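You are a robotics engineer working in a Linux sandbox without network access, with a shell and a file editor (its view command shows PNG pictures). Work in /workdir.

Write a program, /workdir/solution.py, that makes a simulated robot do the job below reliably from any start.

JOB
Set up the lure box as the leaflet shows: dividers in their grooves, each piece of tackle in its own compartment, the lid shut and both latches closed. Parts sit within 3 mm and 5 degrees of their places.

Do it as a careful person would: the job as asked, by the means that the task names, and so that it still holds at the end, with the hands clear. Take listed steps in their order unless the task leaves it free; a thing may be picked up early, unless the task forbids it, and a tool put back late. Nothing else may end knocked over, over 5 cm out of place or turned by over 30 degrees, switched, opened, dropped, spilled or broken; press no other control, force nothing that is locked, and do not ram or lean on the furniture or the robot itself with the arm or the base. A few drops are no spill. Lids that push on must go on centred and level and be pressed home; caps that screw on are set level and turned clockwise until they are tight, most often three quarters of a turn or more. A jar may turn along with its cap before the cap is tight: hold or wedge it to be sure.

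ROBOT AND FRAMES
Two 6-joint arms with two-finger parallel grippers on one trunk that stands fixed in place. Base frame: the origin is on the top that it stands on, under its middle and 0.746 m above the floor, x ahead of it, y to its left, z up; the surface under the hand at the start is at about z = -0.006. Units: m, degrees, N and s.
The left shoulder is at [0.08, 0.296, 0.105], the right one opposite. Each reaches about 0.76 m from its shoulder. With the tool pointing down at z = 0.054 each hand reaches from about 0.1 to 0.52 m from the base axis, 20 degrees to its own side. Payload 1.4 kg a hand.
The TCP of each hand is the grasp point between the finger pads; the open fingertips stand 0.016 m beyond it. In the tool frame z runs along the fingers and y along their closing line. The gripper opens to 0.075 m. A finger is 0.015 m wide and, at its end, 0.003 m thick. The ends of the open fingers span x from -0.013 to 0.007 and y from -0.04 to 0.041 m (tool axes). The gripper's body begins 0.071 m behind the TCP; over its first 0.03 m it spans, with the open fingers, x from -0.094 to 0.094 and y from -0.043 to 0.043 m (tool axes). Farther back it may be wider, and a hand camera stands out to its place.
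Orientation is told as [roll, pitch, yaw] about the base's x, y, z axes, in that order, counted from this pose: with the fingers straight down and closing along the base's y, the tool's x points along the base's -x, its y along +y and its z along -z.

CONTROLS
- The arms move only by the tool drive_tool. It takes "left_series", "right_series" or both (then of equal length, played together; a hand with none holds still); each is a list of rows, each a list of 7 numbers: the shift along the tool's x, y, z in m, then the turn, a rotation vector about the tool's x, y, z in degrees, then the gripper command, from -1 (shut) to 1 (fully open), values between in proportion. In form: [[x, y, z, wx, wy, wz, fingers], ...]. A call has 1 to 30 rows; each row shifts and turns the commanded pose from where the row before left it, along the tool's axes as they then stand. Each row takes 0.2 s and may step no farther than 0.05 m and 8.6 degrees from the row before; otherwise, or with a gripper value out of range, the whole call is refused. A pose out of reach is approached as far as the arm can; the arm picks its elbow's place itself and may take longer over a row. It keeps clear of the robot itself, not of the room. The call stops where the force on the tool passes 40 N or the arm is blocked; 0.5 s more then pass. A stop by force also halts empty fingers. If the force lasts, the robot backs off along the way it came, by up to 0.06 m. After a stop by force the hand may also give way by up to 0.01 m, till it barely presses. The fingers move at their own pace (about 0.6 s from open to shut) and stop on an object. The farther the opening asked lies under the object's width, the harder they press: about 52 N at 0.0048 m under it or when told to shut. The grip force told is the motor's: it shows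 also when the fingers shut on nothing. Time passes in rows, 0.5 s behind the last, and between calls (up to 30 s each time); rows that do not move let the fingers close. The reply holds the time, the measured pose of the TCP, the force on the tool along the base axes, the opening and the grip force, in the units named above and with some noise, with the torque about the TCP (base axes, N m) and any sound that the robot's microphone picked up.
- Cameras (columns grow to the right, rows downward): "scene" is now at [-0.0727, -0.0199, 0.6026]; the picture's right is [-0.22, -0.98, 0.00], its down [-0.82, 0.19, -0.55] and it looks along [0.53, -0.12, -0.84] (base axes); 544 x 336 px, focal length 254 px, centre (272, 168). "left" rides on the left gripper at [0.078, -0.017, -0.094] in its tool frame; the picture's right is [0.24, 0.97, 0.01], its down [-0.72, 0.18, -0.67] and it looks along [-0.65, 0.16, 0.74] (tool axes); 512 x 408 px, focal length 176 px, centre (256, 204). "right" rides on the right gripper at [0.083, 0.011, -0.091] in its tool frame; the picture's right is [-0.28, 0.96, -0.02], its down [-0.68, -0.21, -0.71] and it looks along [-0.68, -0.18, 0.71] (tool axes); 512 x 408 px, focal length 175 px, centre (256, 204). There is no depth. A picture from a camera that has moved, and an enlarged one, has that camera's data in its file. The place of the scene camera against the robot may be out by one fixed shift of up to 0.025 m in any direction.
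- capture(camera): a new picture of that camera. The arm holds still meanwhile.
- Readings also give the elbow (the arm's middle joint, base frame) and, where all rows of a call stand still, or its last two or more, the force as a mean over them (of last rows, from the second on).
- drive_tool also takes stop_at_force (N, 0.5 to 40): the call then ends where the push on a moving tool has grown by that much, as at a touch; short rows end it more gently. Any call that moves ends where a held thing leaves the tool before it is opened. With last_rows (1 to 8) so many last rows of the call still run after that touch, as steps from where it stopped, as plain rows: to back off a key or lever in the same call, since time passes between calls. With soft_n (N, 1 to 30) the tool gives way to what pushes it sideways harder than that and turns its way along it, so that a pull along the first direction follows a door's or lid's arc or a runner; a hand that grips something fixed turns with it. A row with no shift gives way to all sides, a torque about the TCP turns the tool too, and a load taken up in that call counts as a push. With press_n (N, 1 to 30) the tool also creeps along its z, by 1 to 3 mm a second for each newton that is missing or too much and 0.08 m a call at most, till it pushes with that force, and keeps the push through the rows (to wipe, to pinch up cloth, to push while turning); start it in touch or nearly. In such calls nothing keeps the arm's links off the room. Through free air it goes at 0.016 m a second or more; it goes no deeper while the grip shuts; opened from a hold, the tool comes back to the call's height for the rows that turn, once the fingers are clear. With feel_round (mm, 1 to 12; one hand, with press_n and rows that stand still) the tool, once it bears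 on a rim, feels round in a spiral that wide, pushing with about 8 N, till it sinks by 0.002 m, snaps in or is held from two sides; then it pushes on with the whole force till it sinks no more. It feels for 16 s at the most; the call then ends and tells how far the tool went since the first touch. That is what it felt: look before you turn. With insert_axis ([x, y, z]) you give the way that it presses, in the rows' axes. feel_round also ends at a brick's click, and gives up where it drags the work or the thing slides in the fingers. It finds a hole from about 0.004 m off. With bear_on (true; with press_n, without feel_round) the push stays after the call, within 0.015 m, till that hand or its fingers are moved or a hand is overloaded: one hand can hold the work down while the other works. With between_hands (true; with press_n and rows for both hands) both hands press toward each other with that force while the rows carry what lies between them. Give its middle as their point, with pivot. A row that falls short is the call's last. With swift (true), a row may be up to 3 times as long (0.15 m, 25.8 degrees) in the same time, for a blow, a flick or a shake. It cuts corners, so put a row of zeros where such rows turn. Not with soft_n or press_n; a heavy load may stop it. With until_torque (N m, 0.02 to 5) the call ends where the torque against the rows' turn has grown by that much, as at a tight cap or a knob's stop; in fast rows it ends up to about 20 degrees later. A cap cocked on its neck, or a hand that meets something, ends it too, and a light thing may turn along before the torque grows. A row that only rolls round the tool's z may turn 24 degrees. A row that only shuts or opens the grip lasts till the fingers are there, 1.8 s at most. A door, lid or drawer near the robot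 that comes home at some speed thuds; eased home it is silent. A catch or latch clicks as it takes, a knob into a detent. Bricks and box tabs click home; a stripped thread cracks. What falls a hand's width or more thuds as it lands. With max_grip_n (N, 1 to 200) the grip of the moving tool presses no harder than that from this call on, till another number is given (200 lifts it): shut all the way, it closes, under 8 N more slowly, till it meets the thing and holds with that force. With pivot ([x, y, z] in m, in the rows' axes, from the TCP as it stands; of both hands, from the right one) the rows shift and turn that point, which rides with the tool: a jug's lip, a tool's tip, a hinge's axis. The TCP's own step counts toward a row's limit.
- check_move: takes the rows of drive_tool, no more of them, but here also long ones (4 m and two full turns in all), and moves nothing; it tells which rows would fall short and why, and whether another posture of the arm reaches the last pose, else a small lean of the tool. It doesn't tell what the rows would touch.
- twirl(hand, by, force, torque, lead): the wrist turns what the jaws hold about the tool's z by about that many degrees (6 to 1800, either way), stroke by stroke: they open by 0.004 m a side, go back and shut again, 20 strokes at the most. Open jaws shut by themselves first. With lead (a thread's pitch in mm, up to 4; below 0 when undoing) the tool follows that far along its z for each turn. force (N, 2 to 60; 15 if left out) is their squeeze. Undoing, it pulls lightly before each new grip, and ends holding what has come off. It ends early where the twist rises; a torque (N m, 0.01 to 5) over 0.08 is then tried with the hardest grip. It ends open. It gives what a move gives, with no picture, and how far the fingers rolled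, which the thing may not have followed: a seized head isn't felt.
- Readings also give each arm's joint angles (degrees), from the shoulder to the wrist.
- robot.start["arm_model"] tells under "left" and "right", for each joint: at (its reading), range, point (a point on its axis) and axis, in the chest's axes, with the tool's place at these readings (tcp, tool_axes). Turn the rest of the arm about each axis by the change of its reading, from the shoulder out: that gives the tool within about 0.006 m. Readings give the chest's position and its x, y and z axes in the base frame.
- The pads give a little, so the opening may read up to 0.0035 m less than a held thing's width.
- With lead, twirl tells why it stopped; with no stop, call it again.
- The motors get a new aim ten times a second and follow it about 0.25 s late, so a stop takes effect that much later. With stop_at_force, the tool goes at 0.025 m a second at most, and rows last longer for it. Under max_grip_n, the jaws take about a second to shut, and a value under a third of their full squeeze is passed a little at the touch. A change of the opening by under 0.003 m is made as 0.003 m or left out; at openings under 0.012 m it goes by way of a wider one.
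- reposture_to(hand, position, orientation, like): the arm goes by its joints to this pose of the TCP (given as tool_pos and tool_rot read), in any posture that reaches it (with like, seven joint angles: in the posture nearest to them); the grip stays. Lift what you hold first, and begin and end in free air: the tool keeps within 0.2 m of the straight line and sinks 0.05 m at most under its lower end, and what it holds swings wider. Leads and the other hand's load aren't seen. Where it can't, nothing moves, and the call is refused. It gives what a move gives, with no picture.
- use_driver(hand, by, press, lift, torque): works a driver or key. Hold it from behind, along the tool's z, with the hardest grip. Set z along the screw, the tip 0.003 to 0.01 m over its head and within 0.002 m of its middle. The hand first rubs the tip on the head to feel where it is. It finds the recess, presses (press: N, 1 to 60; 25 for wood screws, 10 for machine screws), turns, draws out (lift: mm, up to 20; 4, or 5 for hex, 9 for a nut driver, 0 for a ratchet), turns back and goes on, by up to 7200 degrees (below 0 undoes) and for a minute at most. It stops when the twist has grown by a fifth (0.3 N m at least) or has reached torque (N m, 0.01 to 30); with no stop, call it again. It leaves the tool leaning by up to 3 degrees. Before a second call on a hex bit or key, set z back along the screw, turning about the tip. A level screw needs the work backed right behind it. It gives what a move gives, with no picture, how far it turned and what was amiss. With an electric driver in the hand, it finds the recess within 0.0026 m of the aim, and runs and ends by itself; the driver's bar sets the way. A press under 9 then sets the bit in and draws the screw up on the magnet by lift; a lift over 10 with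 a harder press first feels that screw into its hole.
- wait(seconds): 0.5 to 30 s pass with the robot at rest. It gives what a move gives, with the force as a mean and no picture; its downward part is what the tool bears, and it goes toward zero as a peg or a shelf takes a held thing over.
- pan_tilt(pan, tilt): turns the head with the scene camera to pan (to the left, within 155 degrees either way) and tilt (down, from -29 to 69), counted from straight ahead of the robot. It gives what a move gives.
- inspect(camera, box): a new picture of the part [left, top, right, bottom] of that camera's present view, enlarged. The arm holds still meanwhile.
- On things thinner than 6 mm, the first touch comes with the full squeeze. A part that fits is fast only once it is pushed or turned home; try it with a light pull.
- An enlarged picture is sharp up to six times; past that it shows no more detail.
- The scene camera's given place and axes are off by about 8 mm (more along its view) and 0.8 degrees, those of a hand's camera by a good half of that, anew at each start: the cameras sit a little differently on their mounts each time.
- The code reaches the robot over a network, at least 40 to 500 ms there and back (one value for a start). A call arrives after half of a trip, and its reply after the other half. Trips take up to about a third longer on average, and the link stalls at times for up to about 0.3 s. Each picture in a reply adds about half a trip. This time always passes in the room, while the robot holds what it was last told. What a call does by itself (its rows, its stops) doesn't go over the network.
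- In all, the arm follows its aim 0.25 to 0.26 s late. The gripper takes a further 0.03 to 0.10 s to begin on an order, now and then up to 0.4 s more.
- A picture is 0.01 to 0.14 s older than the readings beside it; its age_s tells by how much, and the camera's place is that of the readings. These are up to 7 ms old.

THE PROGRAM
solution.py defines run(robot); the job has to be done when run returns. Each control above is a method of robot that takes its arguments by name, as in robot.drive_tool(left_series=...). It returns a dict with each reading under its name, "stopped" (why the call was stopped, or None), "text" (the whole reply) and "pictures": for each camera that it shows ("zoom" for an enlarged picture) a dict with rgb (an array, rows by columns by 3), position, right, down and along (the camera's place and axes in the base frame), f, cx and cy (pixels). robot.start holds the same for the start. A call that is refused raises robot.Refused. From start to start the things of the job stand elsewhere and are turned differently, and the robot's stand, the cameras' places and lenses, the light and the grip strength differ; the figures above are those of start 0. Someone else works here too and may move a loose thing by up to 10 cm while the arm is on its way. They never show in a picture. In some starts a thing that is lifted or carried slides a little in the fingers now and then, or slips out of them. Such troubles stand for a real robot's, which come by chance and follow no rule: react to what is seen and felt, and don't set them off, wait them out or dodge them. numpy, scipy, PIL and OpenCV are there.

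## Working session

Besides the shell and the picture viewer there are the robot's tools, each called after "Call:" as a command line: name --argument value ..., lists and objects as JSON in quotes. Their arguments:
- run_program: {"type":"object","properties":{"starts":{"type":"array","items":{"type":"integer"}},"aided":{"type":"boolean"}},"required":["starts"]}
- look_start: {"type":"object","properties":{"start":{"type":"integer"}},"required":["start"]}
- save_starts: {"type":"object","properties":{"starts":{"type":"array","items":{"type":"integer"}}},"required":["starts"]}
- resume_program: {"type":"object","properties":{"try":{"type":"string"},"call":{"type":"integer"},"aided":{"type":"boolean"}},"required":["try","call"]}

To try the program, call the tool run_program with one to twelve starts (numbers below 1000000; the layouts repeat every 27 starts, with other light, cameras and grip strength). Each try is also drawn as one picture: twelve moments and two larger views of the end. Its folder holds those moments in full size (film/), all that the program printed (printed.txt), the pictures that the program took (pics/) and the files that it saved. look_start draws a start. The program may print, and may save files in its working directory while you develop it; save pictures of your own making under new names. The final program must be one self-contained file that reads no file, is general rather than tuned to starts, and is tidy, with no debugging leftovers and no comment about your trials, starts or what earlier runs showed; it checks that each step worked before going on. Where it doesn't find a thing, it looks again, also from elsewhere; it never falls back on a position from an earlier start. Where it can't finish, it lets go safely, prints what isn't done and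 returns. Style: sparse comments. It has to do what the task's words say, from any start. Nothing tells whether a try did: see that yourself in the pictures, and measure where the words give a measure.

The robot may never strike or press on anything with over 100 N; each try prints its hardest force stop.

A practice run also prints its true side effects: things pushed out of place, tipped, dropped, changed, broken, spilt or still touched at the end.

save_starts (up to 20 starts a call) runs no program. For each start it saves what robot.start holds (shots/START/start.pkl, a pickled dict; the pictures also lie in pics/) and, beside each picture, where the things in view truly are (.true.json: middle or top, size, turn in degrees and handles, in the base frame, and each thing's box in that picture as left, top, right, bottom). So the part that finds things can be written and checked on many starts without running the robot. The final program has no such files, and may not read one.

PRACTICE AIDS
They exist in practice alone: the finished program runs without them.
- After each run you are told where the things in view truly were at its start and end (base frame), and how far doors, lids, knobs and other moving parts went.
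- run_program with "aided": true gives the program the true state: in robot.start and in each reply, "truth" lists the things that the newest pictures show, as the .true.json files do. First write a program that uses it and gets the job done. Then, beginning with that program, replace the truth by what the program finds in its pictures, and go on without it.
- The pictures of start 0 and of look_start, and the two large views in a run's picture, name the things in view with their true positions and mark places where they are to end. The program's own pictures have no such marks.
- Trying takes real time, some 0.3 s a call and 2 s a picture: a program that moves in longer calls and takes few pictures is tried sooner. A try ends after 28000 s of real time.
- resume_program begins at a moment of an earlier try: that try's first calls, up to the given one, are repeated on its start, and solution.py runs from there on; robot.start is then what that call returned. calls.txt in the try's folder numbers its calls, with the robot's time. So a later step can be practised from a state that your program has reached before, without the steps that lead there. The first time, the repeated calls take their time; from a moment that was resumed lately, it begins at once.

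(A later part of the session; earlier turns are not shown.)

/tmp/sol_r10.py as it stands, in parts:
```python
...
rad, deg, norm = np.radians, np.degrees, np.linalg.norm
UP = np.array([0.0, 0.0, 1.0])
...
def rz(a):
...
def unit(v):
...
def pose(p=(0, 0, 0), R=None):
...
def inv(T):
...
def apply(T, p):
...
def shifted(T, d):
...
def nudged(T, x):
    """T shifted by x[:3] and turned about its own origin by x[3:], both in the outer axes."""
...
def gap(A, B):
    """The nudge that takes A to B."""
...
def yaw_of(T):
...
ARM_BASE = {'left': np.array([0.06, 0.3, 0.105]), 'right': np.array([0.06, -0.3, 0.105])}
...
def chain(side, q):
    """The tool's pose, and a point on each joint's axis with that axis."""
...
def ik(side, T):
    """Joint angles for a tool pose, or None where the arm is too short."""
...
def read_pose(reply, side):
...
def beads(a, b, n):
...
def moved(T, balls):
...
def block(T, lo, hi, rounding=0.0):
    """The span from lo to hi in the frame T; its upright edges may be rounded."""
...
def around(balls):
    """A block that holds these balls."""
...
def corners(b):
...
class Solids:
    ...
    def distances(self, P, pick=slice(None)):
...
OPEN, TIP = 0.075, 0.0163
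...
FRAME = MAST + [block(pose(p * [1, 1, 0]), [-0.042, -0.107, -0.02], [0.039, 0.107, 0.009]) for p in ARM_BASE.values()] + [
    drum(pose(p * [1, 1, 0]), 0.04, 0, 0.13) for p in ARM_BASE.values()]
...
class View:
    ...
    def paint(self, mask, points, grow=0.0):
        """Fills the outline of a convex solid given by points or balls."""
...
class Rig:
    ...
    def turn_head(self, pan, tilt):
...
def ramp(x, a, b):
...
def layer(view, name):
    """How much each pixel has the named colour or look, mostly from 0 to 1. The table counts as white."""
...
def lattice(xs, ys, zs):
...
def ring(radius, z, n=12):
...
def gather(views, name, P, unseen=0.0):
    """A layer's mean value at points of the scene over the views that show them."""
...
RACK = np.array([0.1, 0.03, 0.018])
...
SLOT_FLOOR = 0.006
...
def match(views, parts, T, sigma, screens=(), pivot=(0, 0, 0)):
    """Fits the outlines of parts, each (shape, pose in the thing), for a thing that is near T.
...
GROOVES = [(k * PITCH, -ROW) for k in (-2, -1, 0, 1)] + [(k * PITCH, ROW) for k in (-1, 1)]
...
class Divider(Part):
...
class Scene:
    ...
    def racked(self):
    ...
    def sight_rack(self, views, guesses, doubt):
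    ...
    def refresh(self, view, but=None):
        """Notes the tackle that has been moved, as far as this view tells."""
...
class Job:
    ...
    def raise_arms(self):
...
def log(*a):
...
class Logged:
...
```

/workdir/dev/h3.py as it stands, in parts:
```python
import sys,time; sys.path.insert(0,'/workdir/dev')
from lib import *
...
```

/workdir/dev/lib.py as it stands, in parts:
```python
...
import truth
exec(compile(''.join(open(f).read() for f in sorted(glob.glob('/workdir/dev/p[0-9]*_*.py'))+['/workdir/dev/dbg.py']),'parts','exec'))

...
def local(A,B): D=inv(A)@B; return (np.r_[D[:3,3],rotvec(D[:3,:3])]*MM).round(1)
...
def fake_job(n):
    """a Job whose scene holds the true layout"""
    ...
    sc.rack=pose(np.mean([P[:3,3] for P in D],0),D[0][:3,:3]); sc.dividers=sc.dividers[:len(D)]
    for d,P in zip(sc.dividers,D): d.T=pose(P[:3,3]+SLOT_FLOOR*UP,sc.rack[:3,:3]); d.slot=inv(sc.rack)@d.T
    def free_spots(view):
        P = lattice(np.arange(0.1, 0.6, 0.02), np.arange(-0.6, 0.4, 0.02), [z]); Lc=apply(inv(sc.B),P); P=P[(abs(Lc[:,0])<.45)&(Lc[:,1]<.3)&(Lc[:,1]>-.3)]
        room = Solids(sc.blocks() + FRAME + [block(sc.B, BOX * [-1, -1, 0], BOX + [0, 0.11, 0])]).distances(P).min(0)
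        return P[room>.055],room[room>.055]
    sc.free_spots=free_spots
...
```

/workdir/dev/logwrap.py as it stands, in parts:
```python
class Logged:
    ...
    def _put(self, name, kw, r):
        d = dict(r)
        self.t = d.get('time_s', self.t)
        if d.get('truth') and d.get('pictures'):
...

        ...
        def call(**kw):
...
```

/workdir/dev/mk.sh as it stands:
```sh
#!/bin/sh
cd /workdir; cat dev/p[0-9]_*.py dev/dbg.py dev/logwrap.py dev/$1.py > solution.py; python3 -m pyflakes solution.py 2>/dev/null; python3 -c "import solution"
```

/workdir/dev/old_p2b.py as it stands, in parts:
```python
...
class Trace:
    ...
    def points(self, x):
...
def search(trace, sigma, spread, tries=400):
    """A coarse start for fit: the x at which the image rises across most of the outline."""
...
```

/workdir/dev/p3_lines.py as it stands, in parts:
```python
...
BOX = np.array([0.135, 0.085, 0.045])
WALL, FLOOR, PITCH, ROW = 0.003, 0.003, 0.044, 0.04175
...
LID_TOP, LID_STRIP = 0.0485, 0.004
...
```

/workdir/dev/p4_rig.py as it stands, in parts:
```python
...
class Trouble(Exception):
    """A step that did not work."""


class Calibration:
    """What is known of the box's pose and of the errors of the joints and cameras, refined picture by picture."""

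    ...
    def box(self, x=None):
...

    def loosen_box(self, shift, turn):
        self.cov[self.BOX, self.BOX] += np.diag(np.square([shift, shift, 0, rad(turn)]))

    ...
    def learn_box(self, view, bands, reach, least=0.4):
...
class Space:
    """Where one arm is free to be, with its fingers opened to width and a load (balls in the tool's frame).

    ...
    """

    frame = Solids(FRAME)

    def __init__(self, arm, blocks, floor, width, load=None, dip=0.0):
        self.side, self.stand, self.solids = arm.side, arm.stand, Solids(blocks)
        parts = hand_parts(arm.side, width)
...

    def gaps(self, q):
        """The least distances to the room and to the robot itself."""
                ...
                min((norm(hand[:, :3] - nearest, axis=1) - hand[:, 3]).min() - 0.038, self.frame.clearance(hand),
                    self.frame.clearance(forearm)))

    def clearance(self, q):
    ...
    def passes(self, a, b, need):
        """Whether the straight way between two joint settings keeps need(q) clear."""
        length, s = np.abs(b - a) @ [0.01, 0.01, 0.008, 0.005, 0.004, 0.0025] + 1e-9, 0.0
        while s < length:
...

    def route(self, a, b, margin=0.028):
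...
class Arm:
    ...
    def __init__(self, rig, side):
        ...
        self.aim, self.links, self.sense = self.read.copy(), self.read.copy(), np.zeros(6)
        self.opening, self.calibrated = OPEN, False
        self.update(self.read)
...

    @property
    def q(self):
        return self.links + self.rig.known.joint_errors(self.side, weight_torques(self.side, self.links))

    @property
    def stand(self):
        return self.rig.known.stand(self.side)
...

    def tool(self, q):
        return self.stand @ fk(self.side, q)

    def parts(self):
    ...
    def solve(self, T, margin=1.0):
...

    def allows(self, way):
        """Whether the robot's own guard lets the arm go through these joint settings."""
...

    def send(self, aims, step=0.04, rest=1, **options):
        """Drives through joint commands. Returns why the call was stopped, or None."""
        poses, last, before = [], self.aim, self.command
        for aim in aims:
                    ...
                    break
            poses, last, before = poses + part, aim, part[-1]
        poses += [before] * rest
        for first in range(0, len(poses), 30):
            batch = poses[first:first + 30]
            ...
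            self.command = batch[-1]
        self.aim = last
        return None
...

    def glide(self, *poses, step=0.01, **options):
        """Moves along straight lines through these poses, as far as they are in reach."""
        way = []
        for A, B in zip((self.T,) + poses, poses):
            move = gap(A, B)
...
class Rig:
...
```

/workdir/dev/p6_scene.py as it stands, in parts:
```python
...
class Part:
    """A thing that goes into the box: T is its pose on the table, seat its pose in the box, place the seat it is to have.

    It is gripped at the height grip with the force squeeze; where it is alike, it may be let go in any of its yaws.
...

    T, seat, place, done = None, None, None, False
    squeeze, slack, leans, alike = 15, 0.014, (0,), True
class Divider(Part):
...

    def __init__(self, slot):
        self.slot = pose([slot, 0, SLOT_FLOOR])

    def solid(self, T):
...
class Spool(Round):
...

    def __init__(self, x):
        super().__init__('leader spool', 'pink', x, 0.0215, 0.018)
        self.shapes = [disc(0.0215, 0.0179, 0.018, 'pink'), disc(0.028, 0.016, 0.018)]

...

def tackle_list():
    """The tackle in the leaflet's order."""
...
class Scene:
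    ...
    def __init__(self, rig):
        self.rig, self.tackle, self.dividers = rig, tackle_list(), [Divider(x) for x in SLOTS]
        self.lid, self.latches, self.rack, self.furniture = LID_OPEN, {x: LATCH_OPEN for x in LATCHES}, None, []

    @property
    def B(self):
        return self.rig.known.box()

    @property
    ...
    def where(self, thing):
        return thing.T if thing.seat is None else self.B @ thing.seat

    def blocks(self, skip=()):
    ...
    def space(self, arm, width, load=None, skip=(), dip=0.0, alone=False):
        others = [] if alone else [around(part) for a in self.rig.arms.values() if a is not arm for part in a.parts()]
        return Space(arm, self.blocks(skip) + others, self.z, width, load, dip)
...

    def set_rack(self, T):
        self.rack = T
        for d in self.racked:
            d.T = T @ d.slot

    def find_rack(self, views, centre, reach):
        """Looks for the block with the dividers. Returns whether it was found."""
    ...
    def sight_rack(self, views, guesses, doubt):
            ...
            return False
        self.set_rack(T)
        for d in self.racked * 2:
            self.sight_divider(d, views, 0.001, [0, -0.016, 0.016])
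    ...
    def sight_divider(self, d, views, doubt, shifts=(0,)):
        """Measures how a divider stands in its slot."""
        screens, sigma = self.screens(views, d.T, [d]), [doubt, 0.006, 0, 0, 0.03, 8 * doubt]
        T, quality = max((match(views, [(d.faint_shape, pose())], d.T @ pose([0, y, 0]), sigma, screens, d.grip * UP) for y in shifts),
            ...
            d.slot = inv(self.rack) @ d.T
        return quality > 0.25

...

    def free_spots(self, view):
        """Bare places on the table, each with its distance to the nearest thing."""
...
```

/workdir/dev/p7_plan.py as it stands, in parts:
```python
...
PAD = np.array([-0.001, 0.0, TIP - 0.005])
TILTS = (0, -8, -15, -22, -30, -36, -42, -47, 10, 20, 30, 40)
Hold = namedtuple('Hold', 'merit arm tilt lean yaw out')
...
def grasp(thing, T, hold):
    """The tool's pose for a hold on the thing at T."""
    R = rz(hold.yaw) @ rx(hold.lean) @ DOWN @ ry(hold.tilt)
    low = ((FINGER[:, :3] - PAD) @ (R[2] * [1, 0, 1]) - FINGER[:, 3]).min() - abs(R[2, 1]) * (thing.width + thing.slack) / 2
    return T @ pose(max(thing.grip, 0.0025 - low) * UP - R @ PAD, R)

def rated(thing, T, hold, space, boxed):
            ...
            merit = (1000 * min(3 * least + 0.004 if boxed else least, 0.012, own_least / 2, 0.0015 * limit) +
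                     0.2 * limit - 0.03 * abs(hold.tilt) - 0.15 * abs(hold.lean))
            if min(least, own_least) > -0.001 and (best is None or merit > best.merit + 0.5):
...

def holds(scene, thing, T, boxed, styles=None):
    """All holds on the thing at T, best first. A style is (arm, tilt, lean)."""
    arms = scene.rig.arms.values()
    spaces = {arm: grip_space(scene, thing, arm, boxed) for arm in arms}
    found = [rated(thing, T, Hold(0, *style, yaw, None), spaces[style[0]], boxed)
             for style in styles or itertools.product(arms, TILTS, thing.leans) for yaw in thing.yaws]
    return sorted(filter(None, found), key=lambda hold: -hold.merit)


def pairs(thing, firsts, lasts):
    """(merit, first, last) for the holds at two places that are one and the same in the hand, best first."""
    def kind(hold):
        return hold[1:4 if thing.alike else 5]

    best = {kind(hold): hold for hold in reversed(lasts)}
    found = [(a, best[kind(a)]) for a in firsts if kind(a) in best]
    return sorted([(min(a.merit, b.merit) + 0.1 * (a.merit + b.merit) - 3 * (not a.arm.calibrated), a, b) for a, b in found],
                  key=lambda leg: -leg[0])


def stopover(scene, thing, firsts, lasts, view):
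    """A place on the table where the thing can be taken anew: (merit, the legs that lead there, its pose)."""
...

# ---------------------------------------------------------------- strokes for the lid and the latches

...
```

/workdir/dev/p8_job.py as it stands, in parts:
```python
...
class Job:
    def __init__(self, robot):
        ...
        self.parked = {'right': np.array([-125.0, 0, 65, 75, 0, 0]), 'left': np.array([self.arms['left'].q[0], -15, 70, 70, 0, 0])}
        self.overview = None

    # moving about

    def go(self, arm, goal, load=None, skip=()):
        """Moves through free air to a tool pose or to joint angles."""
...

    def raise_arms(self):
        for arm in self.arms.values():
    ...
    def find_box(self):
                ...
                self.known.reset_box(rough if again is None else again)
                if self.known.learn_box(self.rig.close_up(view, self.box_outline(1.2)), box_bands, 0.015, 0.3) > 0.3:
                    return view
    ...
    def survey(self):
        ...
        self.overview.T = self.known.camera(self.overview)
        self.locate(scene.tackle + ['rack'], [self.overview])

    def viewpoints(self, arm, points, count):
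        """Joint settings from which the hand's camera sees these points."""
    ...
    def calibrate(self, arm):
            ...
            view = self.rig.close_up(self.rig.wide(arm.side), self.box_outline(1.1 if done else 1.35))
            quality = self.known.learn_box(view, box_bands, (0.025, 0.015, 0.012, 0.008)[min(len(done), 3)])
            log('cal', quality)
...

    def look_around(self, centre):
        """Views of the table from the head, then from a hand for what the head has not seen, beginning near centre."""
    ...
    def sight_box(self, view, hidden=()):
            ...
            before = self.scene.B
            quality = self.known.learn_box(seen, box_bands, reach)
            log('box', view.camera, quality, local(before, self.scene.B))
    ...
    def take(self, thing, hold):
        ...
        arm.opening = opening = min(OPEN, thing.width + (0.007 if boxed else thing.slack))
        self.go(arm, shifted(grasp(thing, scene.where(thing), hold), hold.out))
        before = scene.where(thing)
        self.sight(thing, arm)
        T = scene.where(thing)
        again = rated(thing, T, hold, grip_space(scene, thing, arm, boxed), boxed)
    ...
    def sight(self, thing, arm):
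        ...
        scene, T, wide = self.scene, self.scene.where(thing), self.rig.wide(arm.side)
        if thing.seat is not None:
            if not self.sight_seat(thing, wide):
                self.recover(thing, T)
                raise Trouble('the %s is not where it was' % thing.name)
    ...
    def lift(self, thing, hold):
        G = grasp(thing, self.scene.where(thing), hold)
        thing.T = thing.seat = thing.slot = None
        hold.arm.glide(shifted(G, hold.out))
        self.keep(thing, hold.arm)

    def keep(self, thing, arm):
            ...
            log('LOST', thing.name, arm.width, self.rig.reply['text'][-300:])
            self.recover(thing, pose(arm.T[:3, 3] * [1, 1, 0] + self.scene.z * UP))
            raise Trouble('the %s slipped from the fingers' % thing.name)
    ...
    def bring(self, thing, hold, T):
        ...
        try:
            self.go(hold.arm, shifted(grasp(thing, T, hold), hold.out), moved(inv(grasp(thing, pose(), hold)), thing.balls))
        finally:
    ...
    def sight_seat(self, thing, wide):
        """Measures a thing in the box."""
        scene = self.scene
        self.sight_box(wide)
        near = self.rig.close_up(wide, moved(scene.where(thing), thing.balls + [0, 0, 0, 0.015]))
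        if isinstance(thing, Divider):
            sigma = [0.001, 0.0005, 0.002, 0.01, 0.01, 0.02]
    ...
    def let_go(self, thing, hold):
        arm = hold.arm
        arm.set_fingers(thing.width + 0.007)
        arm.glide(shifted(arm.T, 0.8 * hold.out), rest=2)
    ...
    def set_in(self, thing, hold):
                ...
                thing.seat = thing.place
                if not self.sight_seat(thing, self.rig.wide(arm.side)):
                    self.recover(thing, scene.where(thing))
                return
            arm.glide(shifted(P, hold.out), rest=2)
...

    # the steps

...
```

```bash
cd /workdir && python3 - <<'E'
def edit(f,*pairs):
    p='/workdir/dev/'+f; s=open(p).read()
    for a,b in pairs:
        assert s.count(a)==1,(f,a,s.count(a)); s=s.replace(a,b)
    open(p,'w').write(s)
open('/workdir/dev/ed.py','w').write('''def edit(f,*pairs):
    p='/workdir/dev/'+f; s=open(p).read()
    for a,b in pairs:
        if isinstance(a,tuple):
            assert s.count(a[0])==1,(f,a,s.count(a[0])); i=s.index(a[0]); j=s.index(a[1],i) if a[1] else len(s); s=s[:i]+b+s[j:]
        else:
            assert s.count(a)==1,(f,a,s.count(a)); s=s.replace(a,b)
    open(p,'w').write(s)
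''')
import sys; sys.path.insert(0,'/workdir/dev')
from ed import edit
edit('p4_rig.py',
("self.side, self.stand, self.solids = arm.side, arm.stand, Solids(blocks)","self.side, self.stand, self.shunned, self.solids = arm.side, arm.stand, arm.shunned, Solids(blocks)"),
("    frame = Solids(FRAME)\n","    frame, travel = Solids(FRAME), np.array([0.01, 0.01, 0.008, 0.005, 0.004, 0.0025])\n"),
("self.frame.clearance(forearm)))","self.frame.clearance(forearm), *(0.4 * norm((q - s) * self.travel) - 0.004 for s in self.shunned)))"),
("np.abs(b - a) @ [0.01, 0.01, 0.008, 0.005, 0.004, 0.0025]","np.abs(b - a) @ self.travel"),
("self.opening, self.calibrated = OPEN, False","self.opening, self.calibrated, self.shunned = OPEN, False, []"),
(("    def allows(self, way):","    def send("),'''    def barred(self, poses):
        """Whether the robot's own guard would stop the arm on this way. That posture is shunned from then on."""
        short = re.search(r'fall short: rows? (\\d+)', self.rig.call('check_move', **{self.side + '_series': self.rows(poses)})['text'])
        if short:
            log('BARRED', self.rig.robot.last_text[:200])
            self.shun(poses[int(short.group(1)) - 1])
        return bool(short)

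    def shun(self, command):
        q = ik(self.side, command)
        if q is not None:
            self.shunned.append(q + self.q - self.read)

'''),
(("        for first in range(0, len(poses), 30):","        self.aim = last"),'''        space = Space(self, [around(part) for part in self.other.parts()], -1.0, OPEN)
        tight = any(min(space.gaps(q)) < 0.035 for q in visited[::-2])
        for first in range(0, len(poses), 30):
            batch = poses[first:first + 30]
            if tight and self.barred(batch):
                self.aim = visited[min(first, len(visited)) - 1] if first else self.aim
                return 'it would meet the robot'
            reply = self.rig.call('drive_tool', **{self.side + '_series': self.rows(batch)}, **options)
            short = re.search(r'arm can: rows? (\\d+).*?short by ([\\d.]+) m and ([\\d.]+)', reply['text'])
            if reply['stopped']:
                self.command, self.aim, self.sense = read_pose(reply, self.side), self.read.copy(), np.zeros(6)
                return reply['stopped']
            if short:
                log('SHORT', short.group(0))
                A, B = ([self.command] + batch)[int(short.group(1)) - 1:][:2]
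                left = (float(short.group(2)) + 0.1 * rad(float(short.group(3)))) / (norm(gap(A, B).reshape(2, 3), axis=1) @ [1, 0.1] + 1e-6)
                self.command, self.aim, self.sense = nudged(A, gap(A, B) * max(0, 1 - left)), self.read.copy(), np.zeros(6)
                self.shun(B)
                return 'it would meet the robot'
            self.command = batch[-1]
'''),
("poses, last, before = [], self.aim, self.command","poses, visited, last, before = [], [], self.aim, self.command"),
("            poses, last, before = poses + part, aim, part[-1]\n","            poses, visited = poses + part, visited + list(np.linspace(last, aim, n + 1)[1:])\n            last, before = aim, part[-1]\n"),
('''    def tool(self, q):
        return self.stand''','''    @property
    def other(self):
        return self.rig.arms['left' if self.side == 'right' else 'right']

    def tool(self, q):
        return self.stand'''),
('''    def loosen_box(''','''    def move_box(self, T):
        self.x[[0, 1, 3]] += gap(self.box(), T)[[0, 1, 5]]

    def loosen_box('''),
)
edit('logwrap.py',("        d = dict(r)\n","        d = dict(r); self.last_text = r.get('text', '')\n"))

edit('p6_scene.py',
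('''    """A thing that goes into the box: T is its pose on the table, seat its pose in the box, place the seat it is to have.
''','''    """A thing to grip. It is at T on the table, at seat in the box or at slot in the rack; place is the seat it is to have.
'''),
("T, seat, place, done = None, None, None, False","T, seat, slot, place, done = None, None, None, None, False"),
('''    def __init__(self, slot):
        self.slot = pose([slot, 0, SLOT_FLOOR])
''','''    def __init__(self, x):
        self.slot = pose([x, 0, SLOT_FLOOR])
'''),
('''def tackle_list():''','''class Handle(Part):
    """A place where the box or the rack is gripped to slide it."""

    yaws, squeeze, alike = (0, 180), 200, False

    def __init__(self, name, width, grip, seat=None, slot=None):
        self.name, self.width, self.grip, self.seat, self.slot = name, width, grip, seat, slot


def fence(*points):
    """Balls along the lines through these points."""
    return np.vstack([beads([*a, 0.003], [*b, 0.003], int(norm(np.subtract(a, b)) / 0.015) + 2) for a, b in zip(points, points[1:])])


HANDLES = {'rack': [Handle('rack', 2 * RACK[1], 0.01, slot=pose([x, 0, 0])) for x in (0, -0.034, 0.034, -0.068, 0.068, -0.09, 0.09)],
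           'box': [Handle('box', WALL, 0.041, seat=pose([x, y, 0], rz(a)))
                   for x, y, a in [(x, 0, 0) for x in (-0.022, 0.022, -0.066, 0.066, -0.11, 0.11)] +
                   [(x, y, 90) for x in (-0.1335, 0.1335) for y in (-0.03, 0.03)]]}
OUTLINES = {'rack': fence(*[(0.1 * i, 0.045 * j, 0.01) for i, j in ((1, 1), (1, -1), (-1, -1), (-1, 1), (1, 1))]),
            'box': np.vstack([fence((0, -0.085, 0.02), (0.057, -0.115, 0.02), (0.093, -0.115, 0.02), (0.133, -0.085, 0.02),
                                    (0.133, 0.087, 0.02), (0, 0.087, 0.02)) * [side, 1, 1, 1] for side in (1, -1)] +
                             [fence((0.133, 0.09, 0.045), (0.133, 0.2, 0.177), (-0.133, 0.2, 0.177), (-0.133, 0.09, 0.045))])}


def tackle_list():'''),
('''self.furniture = LID_OPEN, {x: LATCH_OPEN for x in LATCHES}, None, []
''','''self.furniture = LID_OPEN, {x: LATCH_OPEN for x in LATCHES}, None, []
        self.supposed_box = None
'''),
("        return self.rig.known.box()\n","        return self.rig.known.box() if self.supposed_box is None else self.supposed_box\n"),
('''        return thing.T if thing.seat is None else self.B @ thing.seat
''','''        if thing.slot is not None:
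            return None if self.rack is None else self.rack @ thing.slot
        return thing.T if thing.seat is None else self.B @ thing.seat

    def pose_of(self, body):
        return self.B if body == 'box' else self.rack

    def supposing(self, body, T):
        """The scene as it would be with the 'box' or the 'rack' at T."""
        scene = copy.copy(self)
        scene.supposed_box, scene.rack = (T, self.rack) if body == 'box' else (None, T)
        return scene
'''),
("[around(part) for a in self.rig.arms.values() if a is not arm for part in a.parts()]","[around(part) for part in arm.other.parts()]"),
(("    def set_rack(","    def find_rack("),""),
("        self.set_rack(T)\n","        self.rack = T\n"),
(("        screens, sigma = self.screens(views, d.T","        return quality > 0.25"),'''        before = self.where(d)
        screens, sigma = self.screens(views, before, [d]), [doubt, 0.006, 0, 0, 0.03, 8 * doubt]
        T, quality = max((match(views, [(d.faint_shape, pose())], before @ pose([0, y, 0]), sigma, screens, d.grip * UP) for y in shifts),
                         key=lambda fit: fit[1])
        if quality > 0.25:
            d.slot = inv(self.rack) @ pose(apply(T, d.grip * UP) - d.grip * UP, rz(yaw_of(T)))
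'''),
(("    def free_spots(",None),'''    def free_spots(self, view, reserved=()):
        """Bare places on the table, each with its distance to the nearest thing."""
        P = lattice(np.arange(0.1, 0.6, 0.02), np.arange(-0.7, 0.4, 0.02), [self.z])
        patch = np.vstack([ring(0.02, 0, 6), ring(0.04, 0), ring(0.055, 0, 24)])
        bare = gather([self.mask(view)], 'plain', P[:, None] + patch).min(1) > 0.3
        room = Solids(self.blocks() + FRAME + [block(self.B, BOX * [-1, -1, 0], BOX + [0, 0.11, 0]), *reserved]).distances(P).min(0)
        return P[bare & (room > 0.05)], room[bare & (room > 0.05)]

    def lid_looks_shut(self, view):
        """Whether the lid's pale strip lies on the rim."""
        x, y = BOX[:2] - LID_STRIP / 2
        strip = np.vstack([lattice([-x, x], np.linspace(-0.07, 0.03, 15), [LID_TOP]), lattice(np.linspace(-0.12, 0.12, 30), [-y], [LID_TOP])])
        light = gather([view], 'light', strip, np.nan)
        rise = light - gather([view], 'light', strip * [0.94, 0.9, 1], np.nan)
        seen = np.isfinite(rise)
        log('lid', seen.sum(), np.percentile(light[seen], [25, 50, 75]), np.percentile(rise[seen], [25, 50, 75]))
        return seen.sum() > 10 and np.median(light[seen]) > -0.35 and np.median(rise[seen]) > 0.3

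    def sight_latch(self, x, view):
        """Measures a latch's angle by its orange outline."""
        orange, scores = (layer(view, 'orange') - 0.4) * (view.hidden == 0), []
        for angle in range(int(LATCH_OPEN) + 1):
            mask, T = np.zeros_like(view.hidden), latch_frame(self.B, x, angle)
            for lo, hi in (([-0.018, -0.0035, 0.002], [0.018, -0.0005, 0.03]), ([-0.018, -0.009, 0.0275], [0.018, 0.0065, 0.031])):
                view.paint(mask, corners(block(T, lo, hi)))
            scores.append(orange[mask > 0].sum() / (np.count_nonzero(mask) + 50))
        log('latch', x, np.argmax(scores), max(scores))
        if max(scores) > 0.1:
            self.latches[x] = float(np.argmax(scores))
        return max(scores) > 0.1
'''))

edit('p7_plan.py',
("-42, -47, 10","-42, -43.5, -45, -48, -51, 10"),
('''    """The tool's pose for a hold on the thing at T."""''','''    """The tool's pose for a hold on the thing at T. The flattest holds, for the farthest reach, stay short of its middle."""'''),
("    return T @ pose(max(thing.grip, 0.0025 - low) * UP - R @ PAD, R)",
 "    short = ramp(hold.tilt, -42, -45) * (0.003 + 0.2 * thing.width) * unit(R[:, 2] * [1, 1, 0])\n    return T @ pose(max(thing.grip, 0.0025 - low) * UP - R @ PAD - short, R)"),
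("0.2 * limit - 0.03 * abs(hold.tilt) - 0.15 * abs(hold.lean))","0.2 * limit - 0.03 * abs(hold.tilt) - 0.15 * abs(hold.lean) - 2 * ramp(hold.tilt, -42, -45))"),
(("def holds(scene","def pairs("),'''def holds(scene, thing, T, boxed, styles=None):
    """All holds on the thing at T, best first. A style is (arm, tilt, lean)."""
    styles = styles or list(itertools.product(scene.rig.arms.values(), TILTS, thing.leans))
    spaces = {arm: grip_space(scene, thing, arm, boxed) for arm in {style[0] for style in styles}}
    found = [rated(thing, T, Hold(0, *style, yaw, None), spaces[style[0]], boxed) for style in styles for yaw in thing.yaws]
    return sorted(filter(None, found), key=lambda hold: -hold.merit)


def styles_of(found, count):
    """The best few styles of each arm among these holds."""
    styles = list(dict.fromkeys(hold[1:4] for hold in found))
    return [s for k, s in enumerate(styles) if sum(better[0] is s[0] for better in styles[:k]) < count]


def top(found):
    return found[0][0] if found else -np.inf


'''),
(("def stopover(","# ---------------------------------------------------------------- strokes"),'''def stopover(scene, thing, firsts, lasts, spots):
    """A place on the table where the thing can be taken anew: (merit, the legs that lead there, its pose)."""
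    styles, (P, room) = [styles_of(firsts, 4), styles_of(lasts, 3)], spots
    cost = -np.minimum(room, 0.11)
    for arm, tilt, _ in (styles[0][0], styles[1][0]):
        cost += 4 * (norm(P[:, :2] - ARM_BASE[arm.side][:2], axis=1) - 0.33 + 0.003 * tilt) ** 2
    best = (-np.inf, [], None)
    for k in range(min(len(P), 70)):
        p = P[np.argmin(cost)]
        cost += 0.1 * np.exp(-(norm(P - p, axis=1) / 0.025) ** 2)
        for yaw in [0] if thing.alike else range(0, 360, 30):
            S = pose(p, rz(yaw))
            there = pairs(thing, firsts, holds(scene, thing, S, False, styles[0]))
            onward = there and pairs(thing, holds(scene, thing, S, False, styles[1]), lasts)
            if onward:
                merits = top(there), top(onward)
                best = max(best, (0.8 * min(merits) + 0.2 * max(merits), there, S), key=lambda found: found[0])
        if best[0] > min(top(firsts), top(lasts)) - 0.2 * k:
            break
    return best


# ---------------------------------------------------------------- sliding the box or the rack

Slide = namedtuple('Slide', 'merit goal handle hold in_the_way')


def between(A, B, n):
    return [nudged(A, gap(A, B) * s) for s in np.linspace(0, 1, n)]


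def poses_around(T, reach, step, turns):
    """Poses near T, each with the length of the way there."""
    steps = np.arange(-reach, reach + 1e-6, step)
    return [(np.hypot(x, y) + 0.002 * abs(a), nudged(T, [x, y, 0, 0, 0, rad(a)])) for x in steps for y in steps for a in turns]


def best_slide(scene, body, goals, worth, view, movable):
    """The best slide of a body to one of the goals (cost, pose); worth(scene) rates the outcome, up to 10.

    Only the movable tackle may be in its way.
    """
    start, outline = scene.pose_of(body), OUTLINES[body]
    loose = [t for t in scene.dividers + scene.tackle if t.T is not None]
    solids = Solids([t.solid(t.T) for t in loose] + scene.supposing(body, pose(9 * UP)).blocks(loose) + FRAME)
    view, options = scene.mask(view, [(T, half + 0.01, r) for T, half, r in scene.blocks()]), []
    needed = np.minimum(solids.distances(apply(start, outline[:, :3])).min(1) - 0.002, 0.016)
    for cost, goal in goals:
        swept = np.vstack([apply(T, outline[:, :3]) for T in between(start, goal, 7)[1:]])
        hit = solids.distances(swept).min(1) < needed
        in_the_way = list(itertools.compress(loose, hit))
        if not hit[len(loose):].any() and all(t in movable for t in in_the_way):
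            strange = (gather([view], 'pale', swept[swept[:, 2] < scene.z + 0.03], 1.0) < 0.3).mean()
            options.append((cost + 0.15 * len(in_the_way) + 2 * strange, goal, in_the_way))
    best = Slide(-12, None, None, None, None)
    for cost, goal, in_the_way in sorted(options, key=lambda option: option[0]):
        if 10 - 30 * cost <= best.merit:
            break
        merit = min(worth(scene.supposing(body, goal)), 10) - 30 * cost
        for k, handle in enumerate(HANDLES[body]):
            if merit - 0.1 * k <= best.merit:
                break
            found = None
            for there in (scene.supposing(body, T) for T in between(start, goal, 3)):
                here = holds(there, handle, there.where(handle), body == 'box', found and styles_of(found, 20))
                found = here if found is None else [first._replace(merit=m) for m, first, _ in pairs(handle, found, here)]
                if not found:
                    break
            if merit - 0.1 * k + min(top(found) - 7, 0) > best.merit:
                best = Slide(merit - 0.1 * k + min(top(found) - 7, 0), goal, handle, found[0], in_the_way)
    return best if best.hold else None


'''))
E
```

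```text
(no output)
```

```bash
cd /workdir && python3 - <<'E'
import sys; sys.path.insert(0,'/workdir/dev')
from ed import edit
edit('p8_job.py',
("        self.overview = None\n","        self.overview, self.held, self.hold, self.homes, self.fitted = None, None, None, {}, {}\n"),
(("    def go(self","    def raise_arms"),'''    def go(self, arm, goal):
        """Moves through free air to a tool pose or to joint angles."""
        q = goal if np.ndim(goal) == 1 else arm.solve(goal, -1)
        load = moved(inv(grasp(self.held, pose(), self.hold)), self.held.balls) if self.held and self.hold.arm is arm else None
        for _ in range(6):
            way = None if q is None else self.scene.space(arm, max(arm.width, arm.opening), load).route(arm.q, q)
            if way is None:
                break
            stopped = arm.follow(way[1:], 0.04 if load is None else 0.03, rest=3)
            log('go', arm.side, q.round(), len(way), stopped)
            if not stopped:
                return
            if stopped != BARRED:
                raise Trouble('the %s arm was stopped: %s' % (arm.side, stopped))
        raise Trouble('there is no free way for the %s arm' % arm.side)

'''),
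("self.box_outline(1.2)), box_bands, 0.015, 0.3)","self.box_outline(1.2)), scene.bands, 0.015, 0.3)"),
("self.known.learn_box(view, box_bands, (0.025","self.known.learn_box(view, self.scene.bands, (0.025"),
("self.known.learn_box(seen, box_bands, reach)","self.known.learn_box(seen, self.scene.bands, reach)"),
('''    def look_around(self''','''    def look_over(self):
        """A fine view of the table with the arms out of the way; the last such view while something is held."""
        if not self.held:
            self.park()
            self.overview = self.rig.close_up(self.face(self.scene.B[:3, 3]), ring(0.5, 0) + self.scene.B[:3, 3], 4)
            self.scene.refresh(self.overview)
        return self.overview

    def look_around(self'''),
('''        if thing.seat is not None:
            if not self.sight_seat''','''        if isinstance(thing, Handle):
            if thing.name == 'box' and not self.sight_box(wide):
                self.find_box()
            if thing.name == 'rack' and not scene.sight_rack([wide], [scene.rack], 0.006):
                self.locate(['rack'], [wide])
            return
        if thing.seat is not None:
            if not self.sight_seat'''),
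('''        thing.T = thing.seat = thing.slot = None
''','''        thing.T = thing.seat = thing.slot = None
        self.held, self.hold = thing, hold
'''),
('''            self.recover(thing, pose(arm.T''','''            self.held = None
            self.recover(thing, pose(arm.T'''),
("hold.out), moved(inv(grasp(thing, pose(), hold)), thing.balls))","hold.out))"),
('''        arm = hold.arm
        arm.set_fingers(thing.width + 0.007)''','''        arm, self.held = hold.arm, None
        arm.set_fingers(thing.width + 0.007)'''),
(("    # the steps",None),'''    def move_on(self, thing, legs, stop):
        """Takes the thing to its place in the box, or to a stop on the table."""
        _, first, last = legs[0]
        if self.held is not thing:
            self.take(thing, first)
            self.lift(thing, first)
        if stop is None:
            self.set_in(thing, last)
        else:
            self.set_down(thing, last, stop)

    def ends(self, thing):
        """The holds on a thing where it is, and those at its place."""
        scene = self.scene
        firsts = [self.hold] if self.held is thing else holds(scene, thing, scene.where(thing), thing.seat is not None)
        return firsts, holds(scene, thing, scene.B @ thing.place, True)

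    def slide(self, body, goals, worth, spared=None):
        """Slides the box or the rack over the table, first clearing its way. Returns whether a slide was to be had."""
        scene, view = self.scene, self.look_over()
        movable = [t for t in scene.tackle if t is not spared and t.T is not None and top(holds(scene, t, t.T, False)) > 3]
        plan = best_slide(scene, body, goals, worth, view, movable)
        if plan is None:
            log('NO SLIDE', body)
            return False
        log('SLIDE', body, plan.merit, local(scene.pose_of(body), plan.goal), plan.hold[2:5], plan.hold.merit, [t.name for t in plan.in_the_way])
        self.homes.setdefault(body, scene.pose_of(body))
        lane = [around(moved(T, OUTLINES[body])) for T in between(scene.pose_of(body), plan.goal, 4)]
        for thing in plan.in_the_way:
            _, legs, stop = stopover(scene, thing, *self.ends(thing), scene.free_spots(view, lane))
            if not legs:
                raise Trouble('the %s is in the way of the %s' % (thing.name, body))
            self.move_on(thing, legs, stop)
        handle, hold, arm = plan.handle, plan.hold, plan.hold.arm
        self.take(handle, hold)
        grip = inv(scene.pose_of(body)) @ grasp(handle, scene.where(handle), hold)
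        arm.glide(*[T @ grip for T in between(scene.pose_of(body), plan.goal, 12)[1:]], step=0.005, rest=2)
        log('slid', local(plan.goal @ grip, arm.T), self.rig.reply[arm.side + '_wrist_force'])
        T = arm.T @ inv(grip)
        T = pose([*T[:2, 3], scene.z], rz(yaw_of(T)))
        if body == 'box':
            self.known.move_box(T)
            self.known.loosen_box(0.005, 3)
        else:
            scene.rack = T
        self.let_go(handle, hold)
        self.sight(handle, arm)
        log('after', local(plan.goal, scene.pose_of(body)))
        return True

    def begin(self, stroke, styles, opening, skip):
        """Brings an arm to the start of a stroke. Returns the arm and the poses that follow."""
        found = strokes(self.scene, stroke, styles, opening, skip)
        if not found:
            raise Trouble('no arm reaches it')
        _, arm, style = found[0]
        log('stroke', stroke.__name__, found[0].merit, arm.side, style)
        self.use(arm)
        arm.opening = opening
        for _ in range(3):
            self.go(arm, stroke(self.scene.B, *style)[0])
            if not self.sight_box(self.rig.wide(arm.side)):
                self.find_box()
            first, *rest = stroke(self.scene.B, *style)
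            if norm(gap(arm.T, first)[:3]) < 0.012:
                return arm, rest
        raise Trouble('the box does not stay put')

    # the steps

    def fit_divider(self, groove):
        scene, d = self.scene, self.fitted.get(groove)
        if d is None or d.slot is not None:
            if scene.rack is None and not self.locate(['rack']):
                raise Trouble('the dividers are not to be seen')
            place = pose([*groove, FLOOR])
            lasts = holds(scene, Divider(0), scene.B @ place, True)
            d = max(scene.racked, key=lambda d: top(pairs(d, holds(scene, d, scene.where(d), False), lasts)))
            self.fitted[groove], d.place = d, place
        return self.stow(d)

    def stow(self, thing):
        """Brings a thing one step nearer to its place. Returns whether it is there."""
        scene = self.scene
        if thing.done:
            return True
        if self.held is not thing and scene.where(thing) is None and not self.locate([thing]):
            raise Trouble('the %s is not to be seen' % thing.name)
        firsts, lasts = self.ends(thing)
        legs, stop = pairs(thing, firsts, lasts), None
        merit = top(legs)
        log('plan', thing.name, top(firsts), top(lasts), merit)
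        if merit < 5 and thing in scene.tackle and firsts and lasts:
            staged = stopover(scene, thing, firsts, lasts, scene.free_spots(self.look_over()))
            log('stopover', staged[0], staged[1] and staged[2][:3, 3])
            if staged[0] > merit + 2.5:
                merit, legs, stop = staged
        if merit < (2 if thing.slot is None else 6) and not self.held and self.make_room(thing, firsts, lasts, merit):
            return False
        if not legs:
            raise Trouble('the %s is out of reach' % thing.name)
        self.move_on(thing, legs, stop)
        return thing.done

    def make_room(self, thing, firsts, lasts, merit):
        """Slides the rack or the box so that the thing and its place come within reach."""
        scene = self.scene
        body = 'rack' if thing.slot is not None and top(firsts) < top(lasts) else 'box'
        if body == 'rack':
            def ease(there):
                return min(top(pairs(d, holds(there, d, there.where(d), False), lasts)) for d in {scene.racked[0], scene.racked[-1]})
        else:
            upright = list(itertools.product(self.arms.values(), TILTS[:3], [0]))
            boxed = thing.seat is not None
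            styles = upright if boxed else styles_of(holds(scene.supposing(body, pose([9, 9, scene.z])), thing, scene.where(thing), False), 5)

            def ease(there):
                first = top(styles and holds(there, thing, there.where(thing), boxed, styles))
                return min(first, top(first > 0 and holds(there, thing, there.B @ thing.place, True, upright)))

        def worth(there):
            gained = ease(there)
            return gained if gained > max(merit, 0) + 3 else -np.inf

        turns = range(-45, 46, 15) if body == 'rack' else (-20, 0, 20)
        return self.slide(body, poses_around(scene.pose_of(body), 0.15, 0.025, turns), worth, thing)

    def put_back(self, body):
        """Slides the box or the rack back to where it stood."""
        home = self.homes.get(body)
        if home is None or norm(gap(self.scene.pose_of(body), home) * [1, 1, 0, 0, 0, 0.1]) < 0.03:
            return True
        if not self.slide(body, poses_around(home, 0.01, 0.01, (-8, 0, 8)), lambda there: 10):
            raise Trouble('the way back is not free')
        return False

    def check_seats(self):
        """Looks at everything in the box once more and mends what has shifted."""
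        scene, arm = self.scene, self.arms['right']
        things = list(self.fitted.values()) + scene.tackle
        self.use(arm)
        above = scene.B[:3, 3] + 0.3 * UP
        self.go(arm, min(self.viewpoints(arm, self.box_outline(), 40) or [arm.q],
                         key=lambda q: norm((arm.tool(q) @ self.known.mount[arm.side])[:3, 3] - above)))
        wide = self.rig.wide(arm.side)
        self.sight_box(wide)
        for thing in things:
            self.sight_seat(thing, wide)
        return True

    def shut_lid(self):
        scene = self.scene
        arm, poses = self.begin(lid_stroke, lid_styles(), CAGE, ['lid', *LATCHES])
        arm.glide(*poses, step=0.008, rest=5)
        scene.lid = 0.0
        view = self.rig.wide(arm.side)
        if not (self.sight_box(view) and scene.lid_looks_shut(view)):
            scene.lid = LID_OPEN
        return scene.lid == 0

    def close_latch(self, x, presses):
        scene = self.scene
        if scene.latches[x] > 14:
            arm, poses = self.begin(latch_stroke, latch_styles(x, (25, 15, 5, -5), range(0, -181, -30)), 0, ['lid', x])
            arm.glide(poses[0], step=0.006)
            arm.settle(poses[0], 0.001, 2)
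            arm.glide(*poses[1:], step=0.004)
        else:
            arm, (on_lid,) = self.begin(pinch_stroke, latch_styles(x, (12, 7, 2), (0, 180)), PINCH, ['lid', x])
            self.pinch(arm, on_lid, next(presses))
        wide = self.rig.wide(arm.side)
        latch = [[*apply(scene.B, [x, -0.098, 0.035]), 0.04]]
        return self.sight_box(wide) and scene.sight_latch(x, self.rig.close_up(wide, latch)) and scene.latches[x] < 4

    def pinch(self, arm, on_lid, press):
        """Bears on the lid with one finger, so that the box stays put, and snaps the latch home with the other."""
        arm.glide(shifted(on_lid, 0.006 * UP), step=0.005)
        arm.settle(shifted(on_lid, 0.004 * UP), 0.001, 2)
        for depth in np.arange(0.008, 0.045, 0.004):
            if arm.glide(shifted(on_lid, -depth * UP), step=0.004, rest=2, start=shifted(on_lid, (0.004 - depth) * UP)):
                break
            log('press', depth, local(on_lid, arm.T), self.rig.reply[arm.side + '_wrist_force'])
            if self.rig.reply[arm.side + '_wrist_force'][2] > press:
                break
        self.rig.sounds.clear()
        for opening in np.arange(PINCH - 0.004, 0.022, -0.004):
            arm.set_fingers(opening, 45)
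            log('pinch', arm.width, self.rig.reply[arm.side + '_grip_force'], self.rig.reply[arm.side + '_wrist_force'])
            if any('click' in sound for sound in self.rig.sounds):
                break
        inward = (PINCH - arm.width) / 2 * self.scene.B[:3, 1]
        arm.glide(shifted(on_lid, inward), shifted(on_lid, inward + 0.035 * UP), step=0.005)

    def persist(self, step, *arguments, tries=9):
        """Repeats a step till it reports success."""
        trouble = Trouble('it did not come right in %d tries' % tries)
        for _ in range(tries):
            try:
                if step(*arguments):
                    return
            except Trouble as error:
                log('TROUBLE', error)
                trouble = error
        raise trouble

    def steps(self):
        yield 'find the box and the parts', self.survey
        for k, groove in enumerate(GROOVES, 1):
            yield 'fit divider %d' % k, self.fit_divider, groove
        for thing in self.scene.tackle:
            yield 'stow the ' + thing.name, self.stow, thing
        yield 'put the box back', self.put_back, 'box'
        yield 'put the divider block back', self.put_back, 'rack'
        yield 'check the compartments', self.check_seats
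        yield 'shut the lid', self.shut_lid
        for side, x in zip(('left', 'right'), LATCHES):
            yield 'close the %s latch' % side, self.close_latch, x, itertools.chain((13, 21), itertools.repeat(29))
'''),
("        self.locate(scene.tackle + ['rack'], [self.overview])\n","        self.locate(scene.tackle + ['rack'], [self.overview])\n        return True\n"),
('''        scene = self.scene
        self.sight_box(wide)
        near =''','''        scene = self.scene
        near ='''),
('''            if not self.sight_seat(thing, wide):
''','''            self.sight_box(wide)
            if not self.sight_seat(thing, wide):
'''),
('''                if not self.sight_seat(thing, self.rig.wide(arm.side)):
                    self.recover(thing, scene.where(thing))
''','''                self.sight(thing, arm)
'''),
)
edit('p4_rig.py',
("    def glide(self, *poses, step=0.01, **options):","    def glide(self, *poses, step=0.01, start=None, **options):"),
("zip((self.T,) + poses, poses)","zip((self.T if start is None else start,) + poses, poses)"),
('''    """A step that did not work."""
''','''    """A step that did not work."""


BARRED = 'it would meet the robot'
'''))
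p='/workdir/dev/p4_rig.py'; s=open(p).read().replace("return 'it would meet the robot'","return BARRED"); open(p,'w').write(s)
edit('p7_plan.py',("    styles, (P, room) = [styles_of(firsts, 4), styles_of(lasts, 3)], spots\n","    styles, (P, room), best = [styles_of(firsts, 4), styles_of(lasts, 3)], spots, (-np.inf, [], None)\n    if not (firsts and lasts):\n        return best\n"),("    best = (-np.inf, [], None)\n",""))
edit('lib.py',("d.T=pose(P[:3,3]+SLOT_FLOOR*UP,sc.rack[:3,:3]); d.slot=inv(sc.rack)@d.T","d.slot=inv(sc.rack)@pose(P[:3,3]+SLOT_FLOOR*UP,sc.rack[:3,:3])"),("def free_spots(view):","def free_spots(view,reserved=()):"),("BOX + [0, 0.11, 0])]).distances(P).min(0)\n        return P[room>.055],room[room>.055]","BOX + [0, 0.11, 0]),*reserved]).distances(P).min(0)\n        return P[room>.05],room[room>.05]"))
E
cat > dev/h4.py <<'E'
import sys,time; sys.path.insert(0,'/workdir/dev')
from lib import *
import lib
from multiprocessing import Pool
def one(n):
    job=fake_job(n); sc=job.scene; t0=time.time(); o=[]
    v=job.rig.view('scene',job.rig.lenses['scene']); v.hidden[:]=255; job.look_over=lambda:v
    def move_on(t,legs,stop):
        m,a,b=legs[0]; o.append(('(%.0f%s)' if stop is not None else '%.0f%s')%(min(a.merit,b.merit),a.arm.side[0].replace('r','')+'!'*(a.tilt<-42)))
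        t.slot=None; t.T=stop; t.seat=t.place if stop is None else None; t.done=stop is None; a.arm.calibrated=True
    def slide(body,goals,worth,spared=None):
        movable=[t for t in sc.tackle if t is not spared and t.T is not None and top(holds(sc,t,t.T,False))>3]; t1=time.time()
        p=best_slide(sc,body,goals,worth,v,movable)
        if p is None: o.append('noslide-'+body+'%.0fs'%(time.time()-t1)); return False
        job.homes.setdefault(body,sc.pose_of(body)); d=local(sc.pose_of(body),p.goal)
        o.append('<%s %.0f,%.0f,%.0f m%.0f h%.0f%s %s %.0fs>'%(body,*d[[0,1,5]],p.merit,p.hold.merit,p.hold.arm.side[0],','.join(t.name for t in p.in_the_way),time.time()-t1))
        lane=[around(moved(T,OUTLINES[body])) for T in between(sc.pose_of(body),p.goal,4)]
        for t in p.in_the_way:
            _,legs,stop=stopover(sc,t,*job.ends(t),sc.free_spots(v,lane))
            if not legs: raise Trouble('in the way')
            move_on(t,legs,stop)
        if body=='box': job.known.move_box(p.goal)
        else: sc.rack=p.goal
        return True
    job.move_on,job.slide=move_on,slide; job.locate=lambda *a:False
    for name,step,*a in list(job.steps())[1:-4]:
        try:
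            for k in range(5):
                if step(*a): break
            else: o.append('LOOP')
        except Trouble as e: o.append('[%s]'%e)
        except ValueError: o.append('[err]')
        if name=='fit divider 6': o.append('|')
    return '%d %s %.0fs'%(n,' '.join(o),time.time()-t0)
with Pool(2) as P:
    for r in P.imap(one,[int(a) for a in sys.argv[1:]] or list(range(108,135))+[140,146]): print(r,flush=True)
E
OMP_NUM_THREADS=1 OPENBLAS_NUM_THREADS=1 timeout 560 python3 dev/h4.py
```

```text
108 13 13 13 12 <rack -43,-25,0 m8 h11r  1s> 10 9 | 11 14 (13) 10l (13) 14 11 8 13l (10l) 14l <rack 43,25,0 m10 h11r  0s> 12s
109 9 noslide-rack18s [the divider is out of reach] noslide-rack18s [the divider is out of reach] noslide-rack19s [the divider is out of reach] noslide-rack17s [the divider is out of reach] noslide-rack17s [the divider is out of reach] | <box -8,-49,0 m9 h17r  1s> (13) 11 14 noslide-box1s [the yellow bobber is out of reach] noslide-box1s [the swivel tub is out of reach] noslide-box1s [the leader spool is out of reach] 14 14 12 <box 8,49,0 m10 h17r  0s> 107s
110 13 13 13 12 11 10 | 11 13 10 14 6 (8) 14 14l 11 7s
111 5 6 11 12 11 11 | 11 14 10 14 11 14 (3l) 14 11 6s
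112 12 12 12 12 10 10 | 11 9l 10 14 10 14l 11 (14) 14l 7s
113 12 12 11 <rack -82,94,45 m-8 h8r split shot tub 28s> (14) 8l <rack -49,-57,15 m6 h7r  4s> 8 noslide-rack19s [the divider is out of reach] | (9) 11 14 10 8 (13) 11l (11l) 12l 14 <box -4,-25,-20 m8 h17r  1s> (12) 11l <box -5,24,20 m10 h17r  0s> <rack 21,-76,-60 m10 h9r  0s> 74s
114 13 13 13 13 12 12 | 11 14 10 13 11 14 14 14 6s
115 13 13 13 12 11 10 | 11 14 (13) 10 (13) 14 7 (3) 14 14 (9l!) 14 9s
116 13 13 13 12 12 11 | 11 14 10 (2l!) 13 (13) 11 <box 96,-115,0 m6 h17r  2s> 13 11l (7l) 12l <box -96,115,0 m10 h17r  0s> 10s
117 12 12 11 10 10 <rack -19,-16,0 m9 h10r  1s> 9 | <box -64,-77,-20 m1 h17r blue crankbait 5s> (14) (13) 11 14 (13) 10 14 11 14 14 (1) 14 <box 34,94,20 m10 h17r  0s> 24s
118 13 9 <rack 0,-0,45 m7 h11r  3s> 11 10 10 <rack -20,15,0 m9 h10r  1s> 9 | (13) 11 13 (7!) 10 14 11 14 13 14 <rack 20,-15,-45 m10 h10r  0s> 18s
119 13 13 13 13 12 12 | 11 8 10 14 11 <box 30,-73,0 m8 h17r  1s> (12l) 14 (13l) 14 (14l) 14 <box -30,73,0 m10 h17r  0s> 10s
120 13 13 13 7 <rack 0,-0,-30 m8 h11r  2s> 10 9 | 11 14 (9) 10 7 11 14 11 14 <rack 0,0,30 m10 h11r  0s> 11s
121 13 13 13 13 12 12 | (11) 11 14 10 14 11 14 (9) 14 14 9s
122 13 12 9 <rack 0,-0,-30 m8 h9r  2s> 10 9 <rack -20,-14,0 m9 h10r  1s> 9 | (13) 10 13 (13) 10 (1!) 14 11 12l 7l 8 <rack 20,14,30 m10 h10r  0s> 16s
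123 13 13 13 12 12 10 | 11 14 (13) 10 14 11 <box -118,-92,0 m-3 h17r white crankbait 2s> (10) (12l) 13 14 14 <box 118,92,0 m10 h17r  0s> 12s
124 13 13 13 13 12 <rack 1,25,0 m9 h11r  1s> 10 | 7 14 10 14 10 14 14 14 12s
125 11 10 10 10 9 <rack -4,-56,0 m8 h10r  1s> 9 | 11 (13) 14 (13) 10 14 (4!) 11 14 6 12 <rack 4,56,0 m10 h9r  0s> 12s
126 13 13 12 12 11 9 | 11 14 10 14 11 11 (10l) 14 9l 6s
127 13 13 13 13 12 <rack -24,-6,0 m9 h11r  1s> 10 | 11 13 10 13 10 14 14 10 12s
128 13 13 13 13 12 11 | 11 13 10 (13) 14 (4!) 11 10 14 (14) 14 9s
129 13 13 13 13 12 12 | 11 14 10 14 8 (3) 14 14 14 6s
130 13 13 13 13 12 <rack 2,-25,0 m9 h11r  1s> 11 | (9) 11 14 10 <box -2,-50,0 m9 h17r  1s> (13) 14 11 14 (14) 14 <box -49,27,20 m7 h17r  1s> 14 <box 56,4,-20 m10 h17r  0s> 17s
131 13 13 13 13 10 <rack -19,16,0 m9 h11r  1s> 9 | (13) 11 14 (13) 10 13 11 14 14 14 11s
132 13 13 13 13 12 12 | 11 14 10 14 11 (8l) 14 14 14 7s
133 13 13 13 13 12 12 | 11 11l 10 14l 11 (9l!) 14l 14l 14 7s
134 13 13 13 12 11 11 | (11) 11 14 (13) 10 14 (13) 11 14 14 14 10s
140 12 11 10 noslide-rack30s [the divider is out of reach] <rack -100,-7,0 m2 h7r blue crankbait 9s> (14) 11 noslide-rack33s [the divider is out of reach] | (9!) 11 14 10 9 (14) 10l (7l) 13 14 <box -0,0,20 m9 h17l  1s> 9l <box 0,-0,-20 m10 h17l  0s> <rack 100,7,0 m10 h10r  0s> 93s
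146 12 12 12 10 12 5 | (13) 11 14 10 14 <box -38,33,0 m8 h17r  2s> (13) 11 <box 76,-66,-20 m6 h17r  2s> (13) 14 14 (14l) 11 <box -47,18,20 m10 h17r  0s> 13s
```

```bash
cd /workdir && python3 - <<'E'
import sys; sys.path.insert(0,'/workdir/dev')
from ed import edit
edit('p6_scene.py',('''    @property
    def racked(self):''','''    @property
    def bands(self):
        return box_bands if self.lid else shut_box_bands

    @property
    def racked(self):'''))
E
cat > dev/r10.py <<'E'


def run(robot):
    import time; t0=time.time()
    robot = Logged(robot) if type(robot).__name__!='Replay' else robot; job=Job(robot); sc=job.scene; JOB.append(job); bad=[]
    try:
        job.raise_arms()
        for name,*step in job.steps():
            log('==',name)
            try: job.persist(*step,tries=6)
            except Trouble as e:
                log('FAILED',name,e); bad.append(name+': '+str(e))
                if job.held or len(bad)>2 or name.startswith('find'): break
        if not job.held:
            job.park(); job.rig.close_up(job.face(sc.B[:3,3]),job.box_outline())
    except Exception:
        import traceback; log(traceback.format_exc()); bad.append(traceback.format_exc()[-300:])
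    print('BAD' if bad else 'OK',bad,round(time.time()-t0),round(time.process_time()))
    job.rig.turn_head(120,0); job.rig.wide('right')
JOB=[]
E
dev/mk.sh r10
```

```text
(no output)
```

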